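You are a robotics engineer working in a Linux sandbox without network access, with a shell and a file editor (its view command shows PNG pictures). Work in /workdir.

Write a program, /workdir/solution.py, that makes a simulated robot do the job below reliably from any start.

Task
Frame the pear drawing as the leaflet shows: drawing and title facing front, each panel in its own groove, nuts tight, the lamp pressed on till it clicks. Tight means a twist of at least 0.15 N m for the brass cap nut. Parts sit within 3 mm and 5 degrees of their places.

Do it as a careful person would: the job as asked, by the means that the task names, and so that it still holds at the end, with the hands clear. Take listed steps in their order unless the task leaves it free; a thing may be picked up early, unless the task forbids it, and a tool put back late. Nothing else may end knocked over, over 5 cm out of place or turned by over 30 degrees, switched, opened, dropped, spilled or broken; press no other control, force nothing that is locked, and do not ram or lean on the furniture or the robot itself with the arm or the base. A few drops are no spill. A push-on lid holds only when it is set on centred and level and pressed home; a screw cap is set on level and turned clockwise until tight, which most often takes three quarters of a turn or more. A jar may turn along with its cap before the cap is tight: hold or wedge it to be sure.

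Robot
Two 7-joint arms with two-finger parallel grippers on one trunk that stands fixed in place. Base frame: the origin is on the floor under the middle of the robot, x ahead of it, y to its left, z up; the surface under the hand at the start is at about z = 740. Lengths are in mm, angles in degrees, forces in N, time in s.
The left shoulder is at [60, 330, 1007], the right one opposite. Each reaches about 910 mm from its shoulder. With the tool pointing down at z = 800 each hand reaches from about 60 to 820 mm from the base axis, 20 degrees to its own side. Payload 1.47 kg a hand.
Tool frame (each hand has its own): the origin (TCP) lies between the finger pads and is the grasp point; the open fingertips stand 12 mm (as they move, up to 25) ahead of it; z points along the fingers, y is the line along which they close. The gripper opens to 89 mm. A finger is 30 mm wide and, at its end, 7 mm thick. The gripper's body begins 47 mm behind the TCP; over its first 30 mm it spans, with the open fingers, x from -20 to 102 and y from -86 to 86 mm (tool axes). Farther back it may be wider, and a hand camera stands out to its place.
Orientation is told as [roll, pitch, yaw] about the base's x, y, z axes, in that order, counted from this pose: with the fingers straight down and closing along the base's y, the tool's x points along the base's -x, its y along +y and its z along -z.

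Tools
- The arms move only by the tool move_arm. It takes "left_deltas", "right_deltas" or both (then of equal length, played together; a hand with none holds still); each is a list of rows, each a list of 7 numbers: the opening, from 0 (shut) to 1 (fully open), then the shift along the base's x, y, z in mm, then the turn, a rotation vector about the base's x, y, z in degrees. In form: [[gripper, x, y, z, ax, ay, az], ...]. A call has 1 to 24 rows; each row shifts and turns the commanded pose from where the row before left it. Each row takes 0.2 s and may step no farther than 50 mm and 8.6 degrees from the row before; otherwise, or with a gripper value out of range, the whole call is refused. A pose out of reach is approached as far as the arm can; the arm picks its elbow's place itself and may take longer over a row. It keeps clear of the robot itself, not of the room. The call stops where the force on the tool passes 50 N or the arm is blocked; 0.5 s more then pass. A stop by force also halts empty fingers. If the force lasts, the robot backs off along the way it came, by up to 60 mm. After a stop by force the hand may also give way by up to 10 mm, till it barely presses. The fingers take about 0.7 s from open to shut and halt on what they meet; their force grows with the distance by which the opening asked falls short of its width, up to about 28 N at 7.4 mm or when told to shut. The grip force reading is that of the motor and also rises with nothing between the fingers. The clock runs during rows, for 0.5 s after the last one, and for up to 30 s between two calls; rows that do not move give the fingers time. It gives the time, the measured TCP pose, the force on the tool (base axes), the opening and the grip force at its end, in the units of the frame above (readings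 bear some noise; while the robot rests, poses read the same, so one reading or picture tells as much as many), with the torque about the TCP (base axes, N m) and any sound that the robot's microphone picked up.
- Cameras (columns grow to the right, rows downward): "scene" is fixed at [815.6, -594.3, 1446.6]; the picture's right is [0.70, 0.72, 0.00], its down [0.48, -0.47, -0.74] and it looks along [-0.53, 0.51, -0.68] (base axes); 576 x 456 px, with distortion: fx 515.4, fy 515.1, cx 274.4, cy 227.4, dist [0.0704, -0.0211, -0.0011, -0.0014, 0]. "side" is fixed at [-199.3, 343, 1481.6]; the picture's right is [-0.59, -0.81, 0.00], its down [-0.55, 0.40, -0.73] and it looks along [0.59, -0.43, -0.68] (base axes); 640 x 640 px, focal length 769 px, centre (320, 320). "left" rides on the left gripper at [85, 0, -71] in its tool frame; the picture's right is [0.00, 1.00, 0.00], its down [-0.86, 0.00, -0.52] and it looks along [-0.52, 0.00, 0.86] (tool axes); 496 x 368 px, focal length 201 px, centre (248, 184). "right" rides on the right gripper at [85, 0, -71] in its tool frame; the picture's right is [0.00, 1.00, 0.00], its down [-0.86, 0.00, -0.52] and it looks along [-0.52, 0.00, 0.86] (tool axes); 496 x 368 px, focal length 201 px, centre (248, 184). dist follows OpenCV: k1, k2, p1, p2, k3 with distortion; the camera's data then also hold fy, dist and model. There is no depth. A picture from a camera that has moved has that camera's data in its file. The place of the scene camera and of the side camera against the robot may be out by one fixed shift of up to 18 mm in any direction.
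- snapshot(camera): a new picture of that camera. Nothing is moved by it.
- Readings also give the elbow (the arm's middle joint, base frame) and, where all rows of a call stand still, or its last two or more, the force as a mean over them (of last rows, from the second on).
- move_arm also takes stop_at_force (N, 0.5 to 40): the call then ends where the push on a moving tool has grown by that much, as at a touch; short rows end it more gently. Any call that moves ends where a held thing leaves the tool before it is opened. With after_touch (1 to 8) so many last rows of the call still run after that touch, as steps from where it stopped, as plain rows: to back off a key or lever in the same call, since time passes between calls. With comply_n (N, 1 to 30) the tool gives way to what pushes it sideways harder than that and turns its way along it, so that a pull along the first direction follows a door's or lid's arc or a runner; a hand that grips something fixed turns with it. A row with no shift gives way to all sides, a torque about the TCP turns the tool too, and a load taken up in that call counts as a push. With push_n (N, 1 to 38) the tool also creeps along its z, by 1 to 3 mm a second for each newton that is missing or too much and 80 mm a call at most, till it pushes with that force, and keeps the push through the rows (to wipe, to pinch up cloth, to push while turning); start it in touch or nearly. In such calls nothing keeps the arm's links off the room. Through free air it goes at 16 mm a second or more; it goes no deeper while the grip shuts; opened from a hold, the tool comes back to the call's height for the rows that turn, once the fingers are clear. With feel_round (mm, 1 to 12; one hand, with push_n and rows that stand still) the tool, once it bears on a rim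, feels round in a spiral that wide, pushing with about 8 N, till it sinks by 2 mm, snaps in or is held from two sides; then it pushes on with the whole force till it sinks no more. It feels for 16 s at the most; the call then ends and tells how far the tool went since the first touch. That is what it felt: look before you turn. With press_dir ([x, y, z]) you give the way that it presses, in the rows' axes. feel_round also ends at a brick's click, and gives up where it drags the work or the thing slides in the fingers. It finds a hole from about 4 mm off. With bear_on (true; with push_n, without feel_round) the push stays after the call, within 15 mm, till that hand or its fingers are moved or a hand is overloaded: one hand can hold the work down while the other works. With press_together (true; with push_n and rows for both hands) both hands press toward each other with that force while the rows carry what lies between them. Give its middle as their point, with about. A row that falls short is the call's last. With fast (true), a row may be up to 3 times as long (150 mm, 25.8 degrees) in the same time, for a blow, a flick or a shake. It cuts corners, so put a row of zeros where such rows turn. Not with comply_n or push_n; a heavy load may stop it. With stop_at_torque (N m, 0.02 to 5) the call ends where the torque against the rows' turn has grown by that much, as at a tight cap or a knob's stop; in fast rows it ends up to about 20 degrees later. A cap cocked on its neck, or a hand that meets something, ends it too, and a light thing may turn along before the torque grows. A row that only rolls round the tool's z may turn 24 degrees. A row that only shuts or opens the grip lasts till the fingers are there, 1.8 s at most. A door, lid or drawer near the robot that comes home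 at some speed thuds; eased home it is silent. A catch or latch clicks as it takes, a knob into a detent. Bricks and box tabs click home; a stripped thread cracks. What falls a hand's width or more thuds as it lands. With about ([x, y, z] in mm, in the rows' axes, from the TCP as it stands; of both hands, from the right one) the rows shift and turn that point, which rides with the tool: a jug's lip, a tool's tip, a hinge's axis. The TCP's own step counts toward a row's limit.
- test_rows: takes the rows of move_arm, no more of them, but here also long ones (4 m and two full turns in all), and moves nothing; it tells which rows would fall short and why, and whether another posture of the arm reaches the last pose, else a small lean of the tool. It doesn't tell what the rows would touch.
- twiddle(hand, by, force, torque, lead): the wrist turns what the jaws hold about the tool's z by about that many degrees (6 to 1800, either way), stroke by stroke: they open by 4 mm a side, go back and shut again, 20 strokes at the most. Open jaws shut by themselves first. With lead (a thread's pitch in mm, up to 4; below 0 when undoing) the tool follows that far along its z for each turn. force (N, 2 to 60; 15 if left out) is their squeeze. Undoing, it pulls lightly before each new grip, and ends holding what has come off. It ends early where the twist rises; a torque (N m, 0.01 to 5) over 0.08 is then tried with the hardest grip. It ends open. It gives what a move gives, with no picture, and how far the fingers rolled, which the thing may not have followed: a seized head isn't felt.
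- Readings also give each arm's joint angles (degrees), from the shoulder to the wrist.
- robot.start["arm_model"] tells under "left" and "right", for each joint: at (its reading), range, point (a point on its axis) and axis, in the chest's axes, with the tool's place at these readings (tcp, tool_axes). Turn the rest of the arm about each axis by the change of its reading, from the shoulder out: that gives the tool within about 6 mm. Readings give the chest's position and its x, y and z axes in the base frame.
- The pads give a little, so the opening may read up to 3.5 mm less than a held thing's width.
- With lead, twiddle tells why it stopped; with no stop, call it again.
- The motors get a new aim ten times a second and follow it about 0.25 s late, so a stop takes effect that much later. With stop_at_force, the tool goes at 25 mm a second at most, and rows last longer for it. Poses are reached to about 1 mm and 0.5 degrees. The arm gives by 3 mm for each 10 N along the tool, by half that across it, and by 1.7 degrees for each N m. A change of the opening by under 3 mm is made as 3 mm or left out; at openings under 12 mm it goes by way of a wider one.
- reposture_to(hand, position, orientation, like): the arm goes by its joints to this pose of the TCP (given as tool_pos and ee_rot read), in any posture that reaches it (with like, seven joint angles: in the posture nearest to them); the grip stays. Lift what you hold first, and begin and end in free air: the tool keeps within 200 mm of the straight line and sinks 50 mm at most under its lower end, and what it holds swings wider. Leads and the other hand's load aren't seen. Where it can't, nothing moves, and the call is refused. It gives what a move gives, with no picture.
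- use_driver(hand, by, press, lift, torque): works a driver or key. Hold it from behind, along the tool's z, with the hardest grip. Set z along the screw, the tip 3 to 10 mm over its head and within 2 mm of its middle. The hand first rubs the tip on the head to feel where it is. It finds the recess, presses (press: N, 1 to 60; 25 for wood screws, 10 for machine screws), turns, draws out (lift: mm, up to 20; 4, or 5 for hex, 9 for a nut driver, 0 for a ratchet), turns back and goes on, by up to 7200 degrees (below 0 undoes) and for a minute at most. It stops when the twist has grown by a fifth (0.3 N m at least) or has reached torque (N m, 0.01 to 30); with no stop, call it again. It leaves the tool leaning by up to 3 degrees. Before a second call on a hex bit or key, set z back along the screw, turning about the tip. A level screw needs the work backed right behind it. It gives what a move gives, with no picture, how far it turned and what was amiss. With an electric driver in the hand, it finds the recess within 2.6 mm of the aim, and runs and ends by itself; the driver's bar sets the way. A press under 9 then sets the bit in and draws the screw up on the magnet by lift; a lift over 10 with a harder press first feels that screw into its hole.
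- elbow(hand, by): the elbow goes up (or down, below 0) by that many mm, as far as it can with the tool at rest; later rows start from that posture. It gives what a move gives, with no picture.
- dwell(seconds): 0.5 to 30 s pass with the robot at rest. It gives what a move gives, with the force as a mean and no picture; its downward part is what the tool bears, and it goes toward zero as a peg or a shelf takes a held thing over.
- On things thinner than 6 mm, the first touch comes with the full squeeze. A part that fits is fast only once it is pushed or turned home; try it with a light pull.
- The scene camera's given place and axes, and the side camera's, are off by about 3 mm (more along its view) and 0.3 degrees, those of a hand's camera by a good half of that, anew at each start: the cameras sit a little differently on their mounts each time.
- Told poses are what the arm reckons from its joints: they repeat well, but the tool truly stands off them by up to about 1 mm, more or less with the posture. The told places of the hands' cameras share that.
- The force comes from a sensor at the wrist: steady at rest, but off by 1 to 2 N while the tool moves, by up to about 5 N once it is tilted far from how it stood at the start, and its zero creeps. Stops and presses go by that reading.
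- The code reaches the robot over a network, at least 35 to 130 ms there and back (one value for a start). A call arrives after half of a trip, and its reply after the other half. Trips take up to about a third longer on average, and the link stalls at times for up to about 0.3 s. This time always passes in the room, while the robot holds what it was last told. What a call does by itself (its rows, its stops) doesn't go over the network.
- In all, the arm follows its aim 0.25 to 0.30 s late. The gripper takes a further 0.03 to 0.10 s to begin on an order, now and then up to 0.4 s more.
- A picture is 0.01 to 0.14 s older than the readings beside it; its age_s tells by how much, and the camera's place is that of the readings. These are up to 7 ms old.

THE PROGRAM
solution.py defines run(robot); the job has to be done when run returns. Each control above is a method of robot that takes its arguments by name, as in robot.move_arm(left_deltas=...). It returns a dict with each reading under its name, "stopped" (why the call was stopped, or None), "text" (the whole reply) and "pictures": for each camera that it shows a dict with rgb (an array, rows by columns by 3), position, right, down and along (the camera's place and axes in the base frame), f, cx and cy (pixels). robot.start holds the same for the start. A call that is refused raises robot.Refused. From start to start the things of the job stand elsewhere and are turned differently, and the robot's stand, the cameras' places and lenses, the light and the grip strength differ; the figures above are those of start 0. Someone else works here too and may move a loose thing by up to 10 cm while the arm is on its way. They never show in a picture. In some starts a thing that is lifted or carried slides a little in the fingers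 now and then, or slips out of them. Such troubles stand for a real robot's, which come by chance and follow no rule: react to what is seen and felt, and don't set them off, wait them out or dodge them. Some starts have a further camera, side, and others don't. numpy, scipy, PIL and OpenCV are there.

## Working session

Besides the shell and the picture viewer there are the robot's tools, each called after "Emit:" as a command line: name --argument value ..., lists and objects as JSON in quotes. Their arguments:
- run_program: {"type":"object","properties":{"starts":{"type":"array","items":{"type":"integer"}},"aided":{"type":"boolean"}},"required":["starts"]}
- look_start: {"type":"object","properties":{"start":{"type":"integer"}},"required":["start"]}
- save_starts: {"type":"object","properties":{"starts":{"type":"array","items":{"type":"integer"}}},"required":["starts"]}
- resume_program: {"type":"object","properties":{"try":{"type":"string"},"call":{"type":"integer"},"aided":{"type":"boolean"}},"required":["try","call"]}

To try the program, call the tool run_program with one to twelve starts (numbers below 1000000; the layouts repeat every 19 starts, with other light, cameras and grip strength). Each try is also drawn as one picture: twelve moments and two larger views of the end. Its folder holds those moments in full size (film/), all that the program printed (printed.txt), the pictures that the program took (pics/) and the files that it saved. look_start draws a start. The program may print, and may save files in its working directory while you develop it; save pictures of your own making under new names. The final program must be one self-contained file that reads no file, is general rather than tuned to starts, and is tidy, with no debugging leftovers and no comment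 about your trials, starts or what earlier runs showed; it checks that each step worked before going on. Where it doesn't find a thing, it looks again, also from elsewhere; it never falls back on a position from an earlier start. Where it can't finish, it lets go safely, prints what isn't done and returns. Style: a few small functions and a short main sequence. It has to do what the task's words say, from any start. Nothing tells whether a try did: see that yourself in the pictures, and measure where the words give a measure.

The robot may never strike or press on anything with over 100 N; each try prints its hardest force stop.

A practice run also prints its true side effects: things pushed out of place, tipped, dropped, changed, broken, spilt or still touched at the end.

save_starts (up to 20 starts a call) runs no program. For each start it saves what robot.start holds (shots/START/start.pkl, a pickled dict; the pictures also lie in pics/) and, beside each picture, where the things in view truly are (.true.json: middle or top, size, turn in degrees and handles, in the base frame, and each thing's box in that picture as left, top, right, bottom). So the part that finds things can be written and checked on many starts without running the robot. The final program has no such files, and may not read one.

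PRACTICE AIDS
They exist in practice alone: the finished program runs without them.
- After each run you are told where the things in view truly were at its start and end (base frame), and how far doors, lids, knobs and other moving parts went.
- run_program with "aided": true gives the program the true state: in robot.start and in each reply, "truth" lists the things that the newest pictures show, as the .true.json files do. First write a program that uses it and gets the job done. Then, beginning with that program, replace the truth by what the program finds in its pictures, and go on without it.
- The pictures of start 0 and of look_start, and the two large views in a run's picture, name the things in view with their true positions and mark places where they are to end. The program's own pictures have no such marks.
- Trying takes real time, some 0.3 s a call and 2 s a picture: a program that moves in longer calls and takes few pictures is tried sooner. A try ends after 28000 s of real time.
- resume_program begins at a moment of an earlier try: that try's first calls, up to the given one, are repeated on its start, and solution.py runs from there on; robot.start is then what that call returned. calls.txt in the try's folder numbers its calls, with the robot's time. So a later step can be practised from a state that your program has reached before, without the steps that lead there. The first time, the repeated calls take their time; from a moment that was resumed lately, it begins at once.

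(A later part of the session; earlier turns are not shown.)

```bash
cd /workdir && cat src/g_plan.py; cat tmp/logged.py; cat dry.py; cat build.py
```

```text
# ---------------------------------------------------------------- choosing grasps

PLAY = 12  # how much wider than a part the fingers come to it
APPROACH = 60  # how far back along the fingers that way begins
PAD = np.array([(x, 0, z) for x in range(-14, 15, 2) for z in range(-35, 0, 2)])
REST, RACK = Seat("rest", (0, 0, 0), 0, "table", gap=1), Seat("rack", (0, 0, 0), 26, "table", gap=8)
WORK_ROOM = box(130, 330, (0, 300))  # round the plinth; nothing is put down there


@dataclass
class Plan:
    """How a part gets from where it lies to a seat or a rest."""
    cost: float
    hand: Hand
    part: Thing
    tool: np.ndarray  # in the part's frame
    width: float
    seat: Seat
    goal: np.ndarray
    postures: list  # to come to the part in, and to hover over the goal in


def fingertip_poses(half, across):
    """Poses of the fingertips' middle that straddle a box: from all round, at several places and depths."""
    poses = []
    for turn, y in itertools.product(range(0, 360, 5 if half @ across > 25 else 15), (across, -across)):
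        T = pose(turn=turn * across) @ aimed((0, 0, 0), np.roll(across, 1), y)
        extent = np.abs(T[:3, 0]) @ half
        for x in np.linspace(-1, 1, 9) * max(0.8 * extent, 12):
            near = np.clip(x, -0.9 * extent, 0.9 * extent)
            entry = 400 * first_hit(apply(T, (near, 0, -200)), apply(T, [(near, 0, 200)]), [np.diag([*half, 1])])[0] - 200
            poses += [T @ pose((x, 0, entry + depth)) for depth in (5, 8, 11, 13, 16, 20, 26, 34)]
    return np.array(poses)


@functools.cache
def grasps(shape):
    """For each way across a shape: its width, tool poses in the shape's frame, and how poorly each holds."""
    half = np.diag(shape.boxes[0])[:3]
    if shape is NUT:
        tips = np.array([pose(3 * Z, turn * Z) @ aimed((0, 0, 0), -Z, Y) for turn in range(0, 360, 30)])
        return [(2 * half[0], tips @ pose(-fingertip(2 * half[0]) * Z), np.zeros(len(tips)))]
    ways = []
    for across in np.eye(3)[:2][half[:2] < 33]:
        width, tips = 2 * half @ across, pose(shape.middle) @ fingertip_poses(half, across)
        pads = apply(tips, PAD)
        on = (np.abs(pads - shape.middle) < half - 1.5 * (half > 5)).all(-1)
        area, contact = 4.0 * on.sum(1) + 1, (pads * on[..., None]).sum(1) / (on.sum(1)[:, None] + 1e-9)
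        poorness = 200 / np.sqrt(area) + (norm(contact[:, :2]) / 10) ** 2 + (norm(contact - shape.middle) / 25) ** 2
        tools = tips @ pose(-fingertip(width) * Z)
        ok = (area > 20) & (hand_room(tools, width, [], shape.boxes) > 3)
        ways.append((width, tools[ok], poorness[ok]))
    return ways


def hand_room(tools, width, rises, obstacles):
    """How free the hand is as it comes open to each tool pose, and shut at these heights over it."""
    room = np.full(len(tools), 10.0)
    stations = [(tools @ pose(-back * Z), width + PLAY) for back in (0, 20, 45)] + [(raised(tools, rise), width) for rise in rises]
    for poses, opening in stations:
        k = np.flatnonzero(room > 0)
        room[k] = np.minimum(room[k], separation(poses[k, None] @ hand_boxes(opening), obstacles, 10))
    return room


def end_cost(tools, width, rise, obstacles):
    """What it costs to hold a part with these tool poses at one end of its way: for the tool's lean and for lack of room."""
    lean = angle(tools[:, :3, 2], -Z)
    k = np.flatnonzero(lean < 95)
    room = np.zeros(len(tools))
    room[k] = hand_room(tools[k], width, np.linspace(0, rise, 2 + int(rise // 50)), obstacles)
    return np.where(room > 1.2, (lean / 30) ** 2 + 10 / np.maximum(room, 1), np.inf)


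def arm_cost(hand, paths, obstacles):
    """The postures in which to begin the paths, and what they cost for lack of room and for a strained wrist."""
    q, free = hand.postures(paths, NO_BOXES, obstacles)
    strain = np.abs(q[:, 2]) / 40 + 3 * (q[:, 6] / 150) ** 4 + 2 * (q[:, 4] / 120) ** 2 + 8 * np.exp(-(q[:, 5] / 15) ** 2)
    return q, np.where(free > 6, ((ROOM - free) / 6) ** 2 + strain, np.inf)


def shortlist(tools, cost):
    """Of the tool poses that aren't much dearer than the cheapest, the best two of those that are turned alike."""
    order, kinds = np.argsort(cost), {}
    for k in order[cost[order] < cost.min(initial=1e9) + 25]:
        kinds.setdefault((tools[k, :3, :3].round(2) + 0).tobytes(), []).append(k)
    return np.array([k for kind in kinds.values() for k in kind[:2]], int)


def lift_for(part):
    return 165 if part.name in PANELS else 45


def best_plan(hands, part, start, places, ways=None):
    """The cheapest plan from the start (None: it is held already) to one of the places, each a seat and a pose."""
    plans = []
    for hand, (width, tools, poorness) in itertools.product(hands, ways or grasps(part.shape)):
        obstacles = hand.obstacles(part)
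        at_start = poorness + (0 if start is None else end_cost(start @ tools, width, lift_for(part), obstacles))
        tools, at_start = tools[np.isfinite(at_start)], at_start[np.isfinite(at_start)]
        for seat, goal in places:
            down, rise = raised(goal, seat.gap), seat.depth + seat.hover - seat.gap
            cost = at_start + end_cost(down @ tools, width, rise, obstacles)
            k = shortlist(tools, cost)
            if not len(k):
                continue
            ends = [(raised(down @ tools[k], rise), down @ tools[k], down @ tools[k] @ pose(-APPROACH * Z))]
            if start is not None:
                ends.insert(0, (start @ tools[k] @ pose(-APPROACH * Z), start @ tools[k], raised(start @ tools[k], lift_for(part))))
            postures, costs = zip(*[arm_cost(hand, np.stack(end, 1), obstacles) for end in ends])
            total = cost[k] + sum(costs) + norm(postures[0] - postures[-1]) / 100
            j = total.argmin()
            plans.append(Plan(total[j], hand, part, tools[k[j]], width, seat, goal, [q[j] for q in postures]))
    return cheapest(plans)


def cheapest(plans):
    return min((plan for plan in plans if plan and np.isfinite(plan.cost)), key=lambda plan: plan.cost, default=None)


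def places_for(scene, name):
    """The empty seats for a part of this name, with each pose in which it fits there."""
    return [(seat, goal) for seat in scene.empty() if seat.name == name for goal in seat.poses(scene.plinth.pose)]


def rests(scene, part):
    """Free places where the part could be put down, the handiest first."""
    shape, lies = part.shape, [pose(turn=turn * X) for turn in ((0, 90, -90) if part.shape is POST else (0,))]
    spots = RANDOM.uniform((-190, -540, 0), (330, 540, 0), (8000, 3))
    poses = np.array([scene.board @ pose(spot, RANDOM.integers(24) * 15 * Z) @ lies[k % len(lies)] @ pose(-shape.middle)
                      for k, spot in enumerate(spots)])
    corners = apply(poses, shape.corners)
    floors = scene.floor(corners.reshape(-1, 3)).reshape(len(poses), -1)
    poses[:, 2, 3] += floors[:, 0] - corners[..., 2].min(1)
    room = separation(poses[:, None] @ shape.boxes, np.vstack([scene.others(part), [scene.plinth.pose @ WORK_ROOM]]), 45)
    ok = (room > 10) & (np.ptp(floors, axis=1) == 0) & (apply(inv(scene.board), corners)[..., 0].min(1) > -205)
    handiness = room - 0.1 * norm(apply(poses, [shape.middle])[:, 0, :2] - (440, 0)) + RANDOM.normal(0, 8, len(poses))
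    return poses[ok][np.argsort(-handiness[ok])[:200]]


def rest_plan(hands, part, holder=None):
    """A plan to put the part down where it can best be taken on to its seat; the holder may have it in hand already."""
    scene, plans = hands[0].scene, []
    ways = holder and [(holder.span, inv(holder.hold)[None], np.zeros(1))]
    places = [(RACK, scene.rack[part.name])] if part.name in PANELS else [(REST, rest) for rest in rests(scene, part)]
    for k, (seat, rest) in enumerate(places):
        plan = best_plan([holder] if holder else hands, part, None if holder else part.pose, [(seat, rest)], ways)
        if plan:
            onward = best_plan(hands, part, rest, places_for(scene, part.name))
            plan.cost += (onward.cost if onward else 200) + 60 * (part.shape is POST and rest[2, 2] > 0.5)
            plans.append(plan)
        if sum(plan.cost < 200 for plan in plans) > 10 or len(plans) > 30 or k > 40 and not holder:
            break
    return cheapest(plans)


def in_the_way(scene, part, at, rise):
    """The loose things that the part meets as it rises from a pose."""
    boxes = np.array([raised(at, height) for height in np.linspace(0, rise, 6)])[:, None] @ part.shape.boxes
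    gaps = [(thing, separation(boxes, thing.boxes)) for thing in scene.loose() if thing is not part]
    return [thing for thing, gap in gaps if gap.min() < (min(gap[0], 0) - 4 if at is part.pose else 3)]


def next_plan(hands, name):
    """A plan to seat a part of this name, or first to move something out of the way or to a handier place."""
    scene = hands[0].scene
    parts = [part for part in scene.loose() if part.name == name]
    if not parts:
        raise Trouble(f"the {name} is not in sight")
    plans, hindrances = [], []
    for part, seat in itertools.product(parts, [seat for seat in scene.empty() if seat.name == name]):
        on_top = in_the_way(scene, part, part.pose, lift_for(part))
        on_seat = in_the_way(scene, part, seat.poses(scene.plinth.pose)[0], seat.depth + seat.hover)
        hindrances += on_top + on_seat
        if not on_top + on_seat:
            plans.append(best_plan(hands, part, part.pose, [(seat, goal) for goal in seat.poses(scene.plinth.pose)]))
    plans = list(filter(None, plans))
    if plans:
        return min(plans, key=lambda plan: 1.1 * plan.cost + min(
            [60] + [twin.cost for twin in plans if twin.part is not plan.part and twin.seat is not plan.seat]))
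    neighbours = [thing for thing in scene.loose() if separation(thing.boxes[None], boxes_of(parts))[0] < 30]
    for thing in dict.fromkeys(hindrances + parts + neighbours):
        if not in_the_way(scene, thing, thing.pose, lift_for(thing)) and (plan := rest_plan(hands, thing)):
            return plan
    raise Trouble(f"no hand can take the {name}")
import pickle,time,os
_T0=time.time();_S={'clock':0,'n':0,'snaps':[],'k':0}
def log(*a):
    with open('log.txt','a') as f: print(f"{_S['clock']:6.0f} #{_S['n']}",*a,file=f)
def _r(v,n=1): return np.round(np.asarray(v,float),n).tolist()
def _pr(T): return _r(np.r_[T[:3,3],gap(pose(),T)[1]])
def _rel(A,B): return _r(np.r_[gap(A,B)],1)
_vi=View.__init__
def _init(s,picture,hand,rb):
    _vi(s,picture,hand,rb);s.raw=({k:picture[k] for k in('rgb','position','right','down','along','f','cx','cy')},hand.side,rb);s.truth=_S.get('truth')
View.__init__=_init
_call=Hand.call
def _c(s,control,**a):
    rows=a.get(s.side+'_deltas');_S['n']+=1
    try: r=getattr(s.robot,control)(**a)
    except s.robot.Refused as e: log('   ! refused',s.side,control,str(e)[:60],_r(s.q,0),_r(a.get('like',0),0));raise
    _S['clock']=r['clock']
    extra={k:r[k] for k in r if not k.startswith(('left_','right_','left j','right j','chest','text','stopped','pict','clock','truth','stops','head'))}
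    if control!='snapshot':
        with open('calls.log','a') as f: print(f"{r['clock']:6.0f} #{_S['n']}",s.side[0],control,len(rows or ()),a.get('stop_at_force',''),r[s.side+'_tool_pos'],r[s.side+'_ee_rot'],'F',r[s.side+'_contact_force'],'M',r[s.side+'_moment'],'w',r[s.side+'_grip_width'],'q',_r(r[s.side+'_joint angles'],0),r['stopped'] or '',extra or '',file=f)
    if extra or r['stopped'] and "row's line" not in r['stopped'] or control=='twiddle': log('   !',s.side,control,r[s.side+'_tool_pos'],r[s.side+'_contact_force'],r[s.side+'_moment'],r['stopped'],extra)
    class R:
        pass
    real=s.robot;fake=R();fake.Refused=real.Refused;setattr(fake,control,lambda **k:r);s.robot=fake
    try: return _call(s,control,**a)
    finally: s.robot=real
Hand.call=_c
def _state(hands):
    sc=hands[0].scene
    return dict(board=sc.board,plinth=sc.plinth.pose,leaflet=sc.leaflet.pose,rack=sc.rack,parts=[(p.pose,SEATS.index(p.seat) if p.seat else None) for p in sc.parts],mounts={h.side:h.mount for h in hands})
_find=Scene.find
def _f(s,views):
    _S['k']+=1;pickle.dump([v.raw for v in views],open('survey.pk' if not s.known else f"resurvey{_S['k']}.pk",'wb'));_find(s,views)
    log('survey',len(views),_r(s.plinth.pose[:2,3]),[(p.name,None if p.pose is None else _r(p.middle,0)) for p in s.parts if not p.seat and p.name not in PANELS])
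Scene.find=_f
_np=next_plan
def next_plan(hands,name):
    pickle.dump(_state(hands),open(f"state{_S['n']}.pk",'wb'));t=time.time()
    p=_np(hands,name);a,b=p.part.pose@p.tool,p.goal@p.tool
    log(f"PLAN {p.part.name} {p.hand.side} c{p.cost:.0f} w{p.width:.0f} lean {angle(a[:3,2],-Z):.0f}/{angle(b[:3,2],-Z):.0f} tip{_r(apply(p.tool,(0,0,fingertip(p.width))),0)} to {p.seat.name} {_r(p.goal[:3,3],0)} ({time.time()-t:.0f}s, real {time.time()-_T0:.0f})")
    return p
_fo=fit_one
_pick=pick
def pick(plan):
    global fit_one
    def fo(shape,T,sigma,views,blockers,reaches=(5,3,2,1.5)):
        F=_fo(shape,T,sigma,views,blockers,reaches);log('  seen',_rel(T,F),'support %.2f'%support(shape,F,views,blockers))
        pickle.dump(dict(views=[v.raw for v in views],state=_state([plan.hand,plan.hand.other]),part=plan.hand.scene.parts.index(plan.part),T=F),open(f"m{_S['n']}.pk",'wb'));return F
    fit_one=fo
    try: _pick(plan)
    finally: fit_one=_fo
_measure=measure
def measure(plan,views,sigma,frame,guesses):
    st=_state([plan.hand,plan.hand.other]);T,goal=_measure(plan,views,sigma,frame,guesses);b=plan.hand.scene.others(plan.part)
    log('  meas d',_rel(plan.part.pose,T),'goal',_r(goal[:3,3]-plan.goal[:3,3]),'off',_rel(goal,T),'sup',[round(support(plan.part.shape,T,[v],b),2).item() for v in views],_tr(plan.part,T,views))
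    pickle.dump(dict(views=[v.raw for v in views],backs=[v.backdrop and v.backdrop.raw for v in views],truth=[v.truth for v in views],state=st,part=plan.hand.scene.parts.index(plan.part),T=T,goal=plan.goal,seat=SEATS.index(plan.seat) if plan.seat in SEATS else None,sigma=sigma,frame=frame,guesses=guesses,side=plan.hand.side),open(f"m{_S['n']}.pk",'wb'))
    return T,goal
_print=print
def print(*a,**k):
    if 'file' not in k: log('>>>',*a)
    _print(*a,**k)
_snap=Hand.snap
def _s(s):
    _S['n']+=1;real=s.robot
    class R:
        def snapshot(_,**k):
            r=real.snapshot(**k);_S['truth']=r.get('truth');return r
    s.robot=R()
    try: return _snap(s)
    finally: s.robot=real
def _tr(part,T,views):
    ts=[t for v in views for t in (v.truth or ()) if isinstance(t,dict) and part.name.split()[0] in t['name'] and 'centre' in t]
    if not ts: return ''
    c=apply(T,(part.shape.corners.min(0)+part.shape.corners.max(0))/2);t=min(ts,key=lambda t:norm(c-t['centre']))
    return f"err {_r(c-t['centre'])} tilt {t.get('tilt')}"
_press=press
def press(hands,plan,goal,height):
    log('  press',plan.part.name,_r(height),'top',_r(apply(goal,plan.seat.top)));_press(hands,plan,goal,height)
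_dip=dip
def dip(plan,aim,height):
    _dip(plan,aim,height);h=plan.hand
    log('  dip aim',_r(aim-plan.goal[:3,3]),'foot',_r(plan.part.pose[:3,3]-plan.goal[:3,3]),'F',_r(h.force))
Hand.snap=_s
_fg=find_grooves
def find_grooves(hands,post,views):
    global grooviness
    g=grooviness;V=[]
    def gg(*a): V.append(round(float(g(*a)),1));return V[-1]
    grooviness=gg
    try: _fg(hands,post,views)
    finally: grooviness=g
    log('  grooves',V)
_pd=Hand.push_down
def _p(s,**k):
    _pd(s,**k);log('  push',k,_r(s.load.pose[:3,3]),'F',_r(s.force))
Hand.push_down=_p
"""dry run of solution.py on a kinematic fake robot: python dry.py LAYOUT"""
import sys,os,pickle,numpy as np
os.makedirs('/tmp/dry'+sys.argv[1],exist_ok=True);os.chdir('/tmp/dry'+sys.argv[1])
for f in('log.txt','calls.log'):
    if os.path.exists(f): os.remove(f)
s=int(sys.argv[1]);G={'__name__':'sol'};exec(compile(open('/workdir/solution.py').read(),'solution.py','exec'),G);globals().update({k:v for k,v in G.items() if k[0]!='_' and k!='print'})
class Robot:
    class Refused(Exception): pass
    def __init__(r):
        r.start=pickle.load(open(f'/workdir/shots/{s}/start.pkl','rb'));r.t=0;r.n=0
        r.arm={k:Arm(r.start,k) for k in('left','right')};r.q={k:np.array(r.start[k+'_joint angles']) for k in r.arm}
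        r.T={k:tool_pose(r.start,k) for k in r.arm};r.w={k:88.7 for k in r.arm}
    def rep(r,**k):
        d=dict(clock=r.t,stopped=None,text='');r.n+=1
        for h in r.arm:
            d.update({h+'_tool_pos':r.T[h][:3,3].round(1).tolist(),h+'_ee_rot':Rotation.from_matrix(r.T[h][:3,:3]@np.diag([-1.,1,-1])).as_euler('xyz',degrees=True).round(2).tolist(),h+'_grip_width':r.w[h],h+'_joint angles':r.q[h].tolist(),h+'_contact_force':[0,0,0],h+'_moment':[0,0,0]})
        d.update(k);return d
    def move_arm(r,left_deltas=None,right_deltas=None,stop_at_force=None,**k):
        h='left' if left_deltas else 'right';rows=left_deltas or right_deltas;assert len(rows)<=24
        f=sys._getframe();names=[]
        while f:
            names.append(f.f_code.co_name)
            if f.f_code.co_name=='pick' and 'plan' in f.f_locals: plan=f.f_locals['plan']
            f=f.f_back
        for row in rows:
            assert norm(np.array(row[1:4]))<=50 and norm(np.array(row[4:]))<=8.6
            r.T[h]=pose(r.T[h][:3,3]+row[1:4],pose(turn=row[4:])[:3,:3]@r.T[h][:3,:3]);r.q[h]=r.arm[h].solve(r.T[h][None],r.q[h])[0][0];r.t+=.2
        if row[0]>0: r.w[h]=row[0]*88.7
        elif 'grip' in names: r.w[h]=plan.width if 'pick' in names else 0
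        r.t+=.6
        if 'press' in names and stop_at_force: return r.rep(stopped="row's line",heard='snap')
        return r.rep()
    def reposture_to(r,hand,position,orientation,like):
        r.T[hand]=tool_pose({'a_tool_pos':position,'a_ee_rot':orientation},'a');r.q[hand]=np.array(like);r.t+=3;return r.rep()
    def twiddle(r,hand,**k): r.t+=150;r.w[hand]=36;return r.rep(stopped='the twist at the wrist rose to the torque asked for',**{'fingers rolled':2100})
    def dwell(r,**k): return r.rep()
    def snapshot(r,camera):
        C=r.T[camera]@CAMERA;r.t+=.6
        return r.rep(pictures={camera:dict(rgb=np.full((368,496,3),99,np.uint8),position=C[:3,3],right=C[:3,0],down=C[:3,1],along=C[:3,2],f=201,cx=248,cy=184)})
B,L,P=pickle.load(open(f'/workdir/tmp/scene{s}.pk','rb'))
def find(sc,views):
    if not sc.known:
        sc.board=sc.plinth.pose=sc.holders.pose=B;sc.leaflet.pose=L;sc.known=True
        for p,T in zip(sc.parts,P): p.pose=T
        sc.rack={p.name:p.pose for p in sc.parts}
Scene.find=find;G['find_board']=lambda v:B;G['support']=lambda *a:np.float64(.6);G['edge_hits']=lambda *a:np.full(200,.6)
r=Robot();G['run'](r);print(s,'clock',round(r.t),'calls',r.n)
import glob,sys
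src=''.join(open(f).read() for f in sorted(glob.glob('/workdir/src/*.py')))
if len(sys.argv)>1: src+='\n'+open(sys.argv[1]).read()
open('/workdir/solution.py','w').write(src)
```

```bash
cd /workdir && cat ed.py && cat tmp/a6.py tmp/k7.py && cat tmp/t5.py && cat both.sh && sed -n 1,60p dev.py
```

```text
def sub(f,*pairs):
    s=open('/workdir/src/'+f).read()
    for a,b in zip(pairs[::2],pairs[1::2]):
        assert a in s,(f,a)
        s=s.replace(a,b)
    open('/workdir/src/'+f,'w').write(s)
def between(f,a,b,new):
    s=open('/workdir/src/'+f).read();i=s.index(a);j=s.index(b,i+1) if b else len(s)
    open('/workdir/src/'+f,'w').write(s[:i]+new+s[j:])
exec(open('/workdir/dev.py').read())
r='runs/031_start41'
for n,sv in ((55,'survey'),(86,'resurvey2'),(114,'resurvey3')):
    m=mload(f'{r}/m{n}.pk');p=m['part'];sc=m['scene'];b=sc.others(p);V=m['views'];T0=p.pose
    W=[View(q,m['hands'][k],rb) for q,k,rb in load(f'{r}/{sv}.pk')];ev=Evidence(W,[t for t in sc.fixed()+sc.loose()+[sc.leaflet] if t is not p])
    print(n,'y axis',T0[:3,1],'z',T0[:3,2],'mid',p.middle,'survey support',round(support(POST,T0,W,b),2),'like',likeliness(POST,T0,ev,740).round(2))
    for roll in range(-40,41,10):
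        T=fit_one(POST,T0@pose(turn=roll*Z),[2,2,2,3,3,3],V,b)
        mer,U=best_fit(POST,[T],ev,740,b,(4,2,1.5))
        print('  ',roll,np.r_[gap(T0,T)[1]@T0[:3,:3],apply(T,POST.middle)-p.middle].round(1),round(support(POST,T,V,b),2),'| survey',(gap(T0,U)[1]@T0[:3,:3]).round(0),round(mer,2),round(support(POST,U,W,b),2))
exec(open('/workdir/dev.py').read())
import re,os
def restore(st):
    sc=Scene();sc.board=sc.plinth.pose=sc.holders.pose=st['board'];sc.leaflet.pose=st['leaflet'];sc.known=True;sc.rack=st.get('rack')
    if 'plinth' in st: sc.plinth.pose=st['plinth']
    for p,(T,k) in zip(sc.parts,st['parts']): p.pose,p.seat=T,None if k is None else SEATS[k]
    return sc
for a in sys.argv[1:]:
    s,k,*sh=a.split(':');run=glob.glob(f'/workdir/runs/*_start{s}')[-1] if '_' not in s else '/workdir/runs/'+s
    L=[l for l in open(run+'/log.txt') if ' survey ' in l];n=int(L[int(k)-1].split()[1][1:])
    st=load(run+'/state%d.pk'%max(m for m in [int(re.search(r'state(\d+)',f).group(1)) for f in glob.glob(run+'/state*.pk')] if m<n))
    sc=restore(st);hs={h:FakeHand(h) for h in('left','right')}
    for h in hs: hs[h].mount=st['mounts'][h]
    vs=[View(p,hs[h],rb) for p,h,rb in load(run+f'/resurvey{k}.pk')];old=[p.pose for p in sc.parts];P=sc.plinth.pose
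    if sh:
        M=P@pose((float(sh[0]),float(sh[1]),0),float(sh[2])*Z)@inv(P)
        for t in [sc.plinth]+sc.fixed()[2:]: t.pose=M@t.pose
    t=time.time();sc.find(vs)
    print(a,round(time.time()-t),'s plinth',np.r_[gap(P,sc.plinth.pose)].round(1)[[0,1,5]],[(p.name,None if p.pose is None else 'new' if o is None else round(norm(gap(o,p.pose)[0]),1)) for p,o in zip(sc.parts,old) if not p.seat and p.name not in PANELS],flush=True)
exec(open('/workdir/dev.py').read())
_bf=best_fit;hm=[]
def best_fit(shape,poses,*a):
    r=_bf(shape,poses,*a)
    if shape in (TITLE,LAMP_ARM): hm.append(round(float(r[0]),2))
    return r
for s in (list(map(int,sys.argv[1:])) or ALL):
    t0=time.time();hm.clear()
    try: old=[p.pose for p in scene_of(s).parts]
    except Exception: old=None
    sc=scene_of(s,True);vs=survey_views(s);calibrate(sc.board,vs);g=[]
    for k in (1,2):
        p=sc.parts[k]
        if p.pose is None: continue
        v=[grooviness(T,vs,sc.others(p)) for T in (p.pose,p.pose@pose(turn=180*Z))]
        T=p.pose@pose(turn=180*Z*np.argmax(v))
        d=min(norm(gap(T,O)[1]) for O in old[1:3] if O is not None) if old else -1
        g.append((round(float(np.ptp(v)),1),round(d)))
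    print(s,round(time.time()-t0),[terr(p,s) for p in sc.parts[:9]],hm[:2],'groove',g,flush=True)
export OMP_NUM_THREADS=1 OPENBLAS_NUM_THREADS=1
python $1 0 1 2 3 4 5 6 7 8 > tmp/o1 2>&1 & python $1 9 10 11 12 14 15 16 17 18 > tmp/o2 2>&1; wait; cat tmp/o1 tmp/o2
import sys,glob,pickle,time
sys.path.insert(0,'/workdir')
for _f in sorted(glob.glob('/workdir/src/*.py')): exec(compile(open(_f).read(),_f,'exec'))
from tools import load,montage,truth,lastrun
np.set_printoptions(precision=2,suppress=True,linewidth=200)
def tool(p,yaw=0,pitch=0,roll=0): return pose(p,Rotation.from_euler('xyz',[roll,pitch,yaw],degrees=True).as_matrix()@np.diag([-1.,1,-1]))
class FakeHand:
    def __init__(s,side='right'): s.mount=pose();s.side=side;s.backdrop=None
def survey_views(s):
    f=sorted(glob.glob(f'/workdir/runs/*_start{s}/survey.pk'))[-1]
    hs={k:FakeHand(k) for k in('left','right')}
    return [View(p,hs[k],rb) for p,k,rb in load(f)]
COLS=[(255,255,0),(255,0,255),(0,255,255),(0,0,255),(255,100,0),(255,255,255),(0,255,0),(0,128,255)]
def overlay(v,items,s=2,blockers=NO_BOXES,crop=None):
    im=cv2.resize(np.clip(v.image[...,::-1],0,255).astype(np.uint8),None,fx=s,fy=s,interpolation=cv2.INTER_CUBIC)
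    for k,t in enumerate(items):
        sh,T=(t.shape,t.pose) if isinstance(t,Thing) else t
        if T is None: continue
        for x,y in (v.edges(sh,T,blockers)[1]+.5)*s-.5: cv2.circle(im,(int(x+.5),int(y+.5)),0 if s<3 else 1,COLS[k%8],-1)
    return im if crop is None else im[int(crop[1]*s):int(crop[3]*s),int(crop[0]*s):int(crop[2]*s)]
def vortho(v,o,u,w,ur,wr,s=1,grid=100):
    a=np.arange(ur[0],ur[1],1/s);b=np.arange(wr[0],wr[1],1/s)
    P=np.array(o)+a[None,:,None]*np.array(u)+b[:,None,None]*np.array(w)
    q=v.project(P).astype(np.float32)
    im=np.clip(cv2.remap(v.image[...,::-1].copy(),q[...,0],q[...,1],cv2.INTER_CUBIC),0,255).astype(np.uint8)
    for t in np.arange(np.ceil(ur[0]/grid)*grid,ur[1],grid):
        x=int((t-ur[0])*s); cv2.putText(im,str(int(t)),(x-8,12),0,.35,(255,255,0))
        for k in np.arange(np.ceil(wr[0]/grid)*grid,wr[1],grid): cv2.circle(im,(x,int((k-wr[0])*s)),1,(255,255,0),-1)
    for t in np.arange(np.ceil(wr[0]/grid)*grid,wr[1],grid): cv2.putText(im,str(int(t)),(2,int((t-wr[0])*s)+4),0,.35,(255,255,0))
    return im
def pr(T): return None if T is None else np.r_[T[:3,3],gap(pose(),T)[1]].round(1).tolist()
def plinth_at(s): return np.array([t['centre'][:2] for t in truth(s%19) if 'plinth' in t['name']][0]+[746])
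def start_of(s): return load(f'/workdir/shots/{s%19}/start.pkl')
def calib(s):
    vs=survey_views(s);return vs,calibrate(find_board(vs[:2]),vs)
ALL=[0,1,2,3,4,5,6,7,8,9,10,11,12,14,15,16,17,18]
def pfit(build,p,views,sigma=None,blockers=NO_BOXES,reaches=(4,3,2,1.5,1.5)):
    """build(p)->lines (n,2,3) in base frame, and boxes that hide"""
    p=np.array(p,float);p0=p.copy();sigma=np.ones(len(p))*5 if sigma is None else np.array(sigma,float)
    for reach in reaches:
        L,Bx=build(p);L=np.array(L);n=np.maximum(1,norm(L[:,1]-L[:,0])//2).astype(int)
        k=np.repeat(np.arange(len(L)),n);sh=np.concatenate([(np.arange(m)+1)/(m+1) for m in n])[:,None]
        pts=lambda q:(lambda M:M[k,0]*(1-sh)+M[k,1]*sh)(np.array(build(q)[0]))
        P=pts(p);J=np.stack([(pts(p+.01*e)-P)/.01 for e in np.eye(len(p))],-1);al=unit(L[k,1]-L[k,0]);F=[]
        for v in views:
            ok=v.shows(P,np.vstack([blockers,grown(np.array(Bx).reshape(-1,4,4),-.15)]))
            px=v.project(P[ok]);nm=unit(v.project(P[ok]+al[ok])-px)[:,::-1]*(1,-1)
            F.append((np.einsum('ni,nij->nj',v.pull(P[ok],nm),J[ok]),*v.steps(px,nm,reach,POST)))
        p+=robust_step(*map(np.concatenate,zip(*F)),reach,sigma,p-p0)
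    return p
def boxes_lines(bs): return [e for b in bs for e in box_edges(b)]
def scene_of(s,fresh=False):
    import os
    f=f'/workdir/tmp/scene{s}.pk';sc=Scene()
    if fresh or not os.path.exists(f):
        vs=survey_views(s);sc.board=find_board(vs[:2]);sc.find(vs)
        pickle.dump((sc.board,sc.leaflet.pose,[p.pose for p in sc.parts]),open(f,'wb'))
    B,sc.leaflet.pose,P=load(f);sc.board=sc.plinth.pose=sc.holders.pose=B;sc.known=True
    for p,T in zip(sc.parts,P): p.pose=T
    return sc
```

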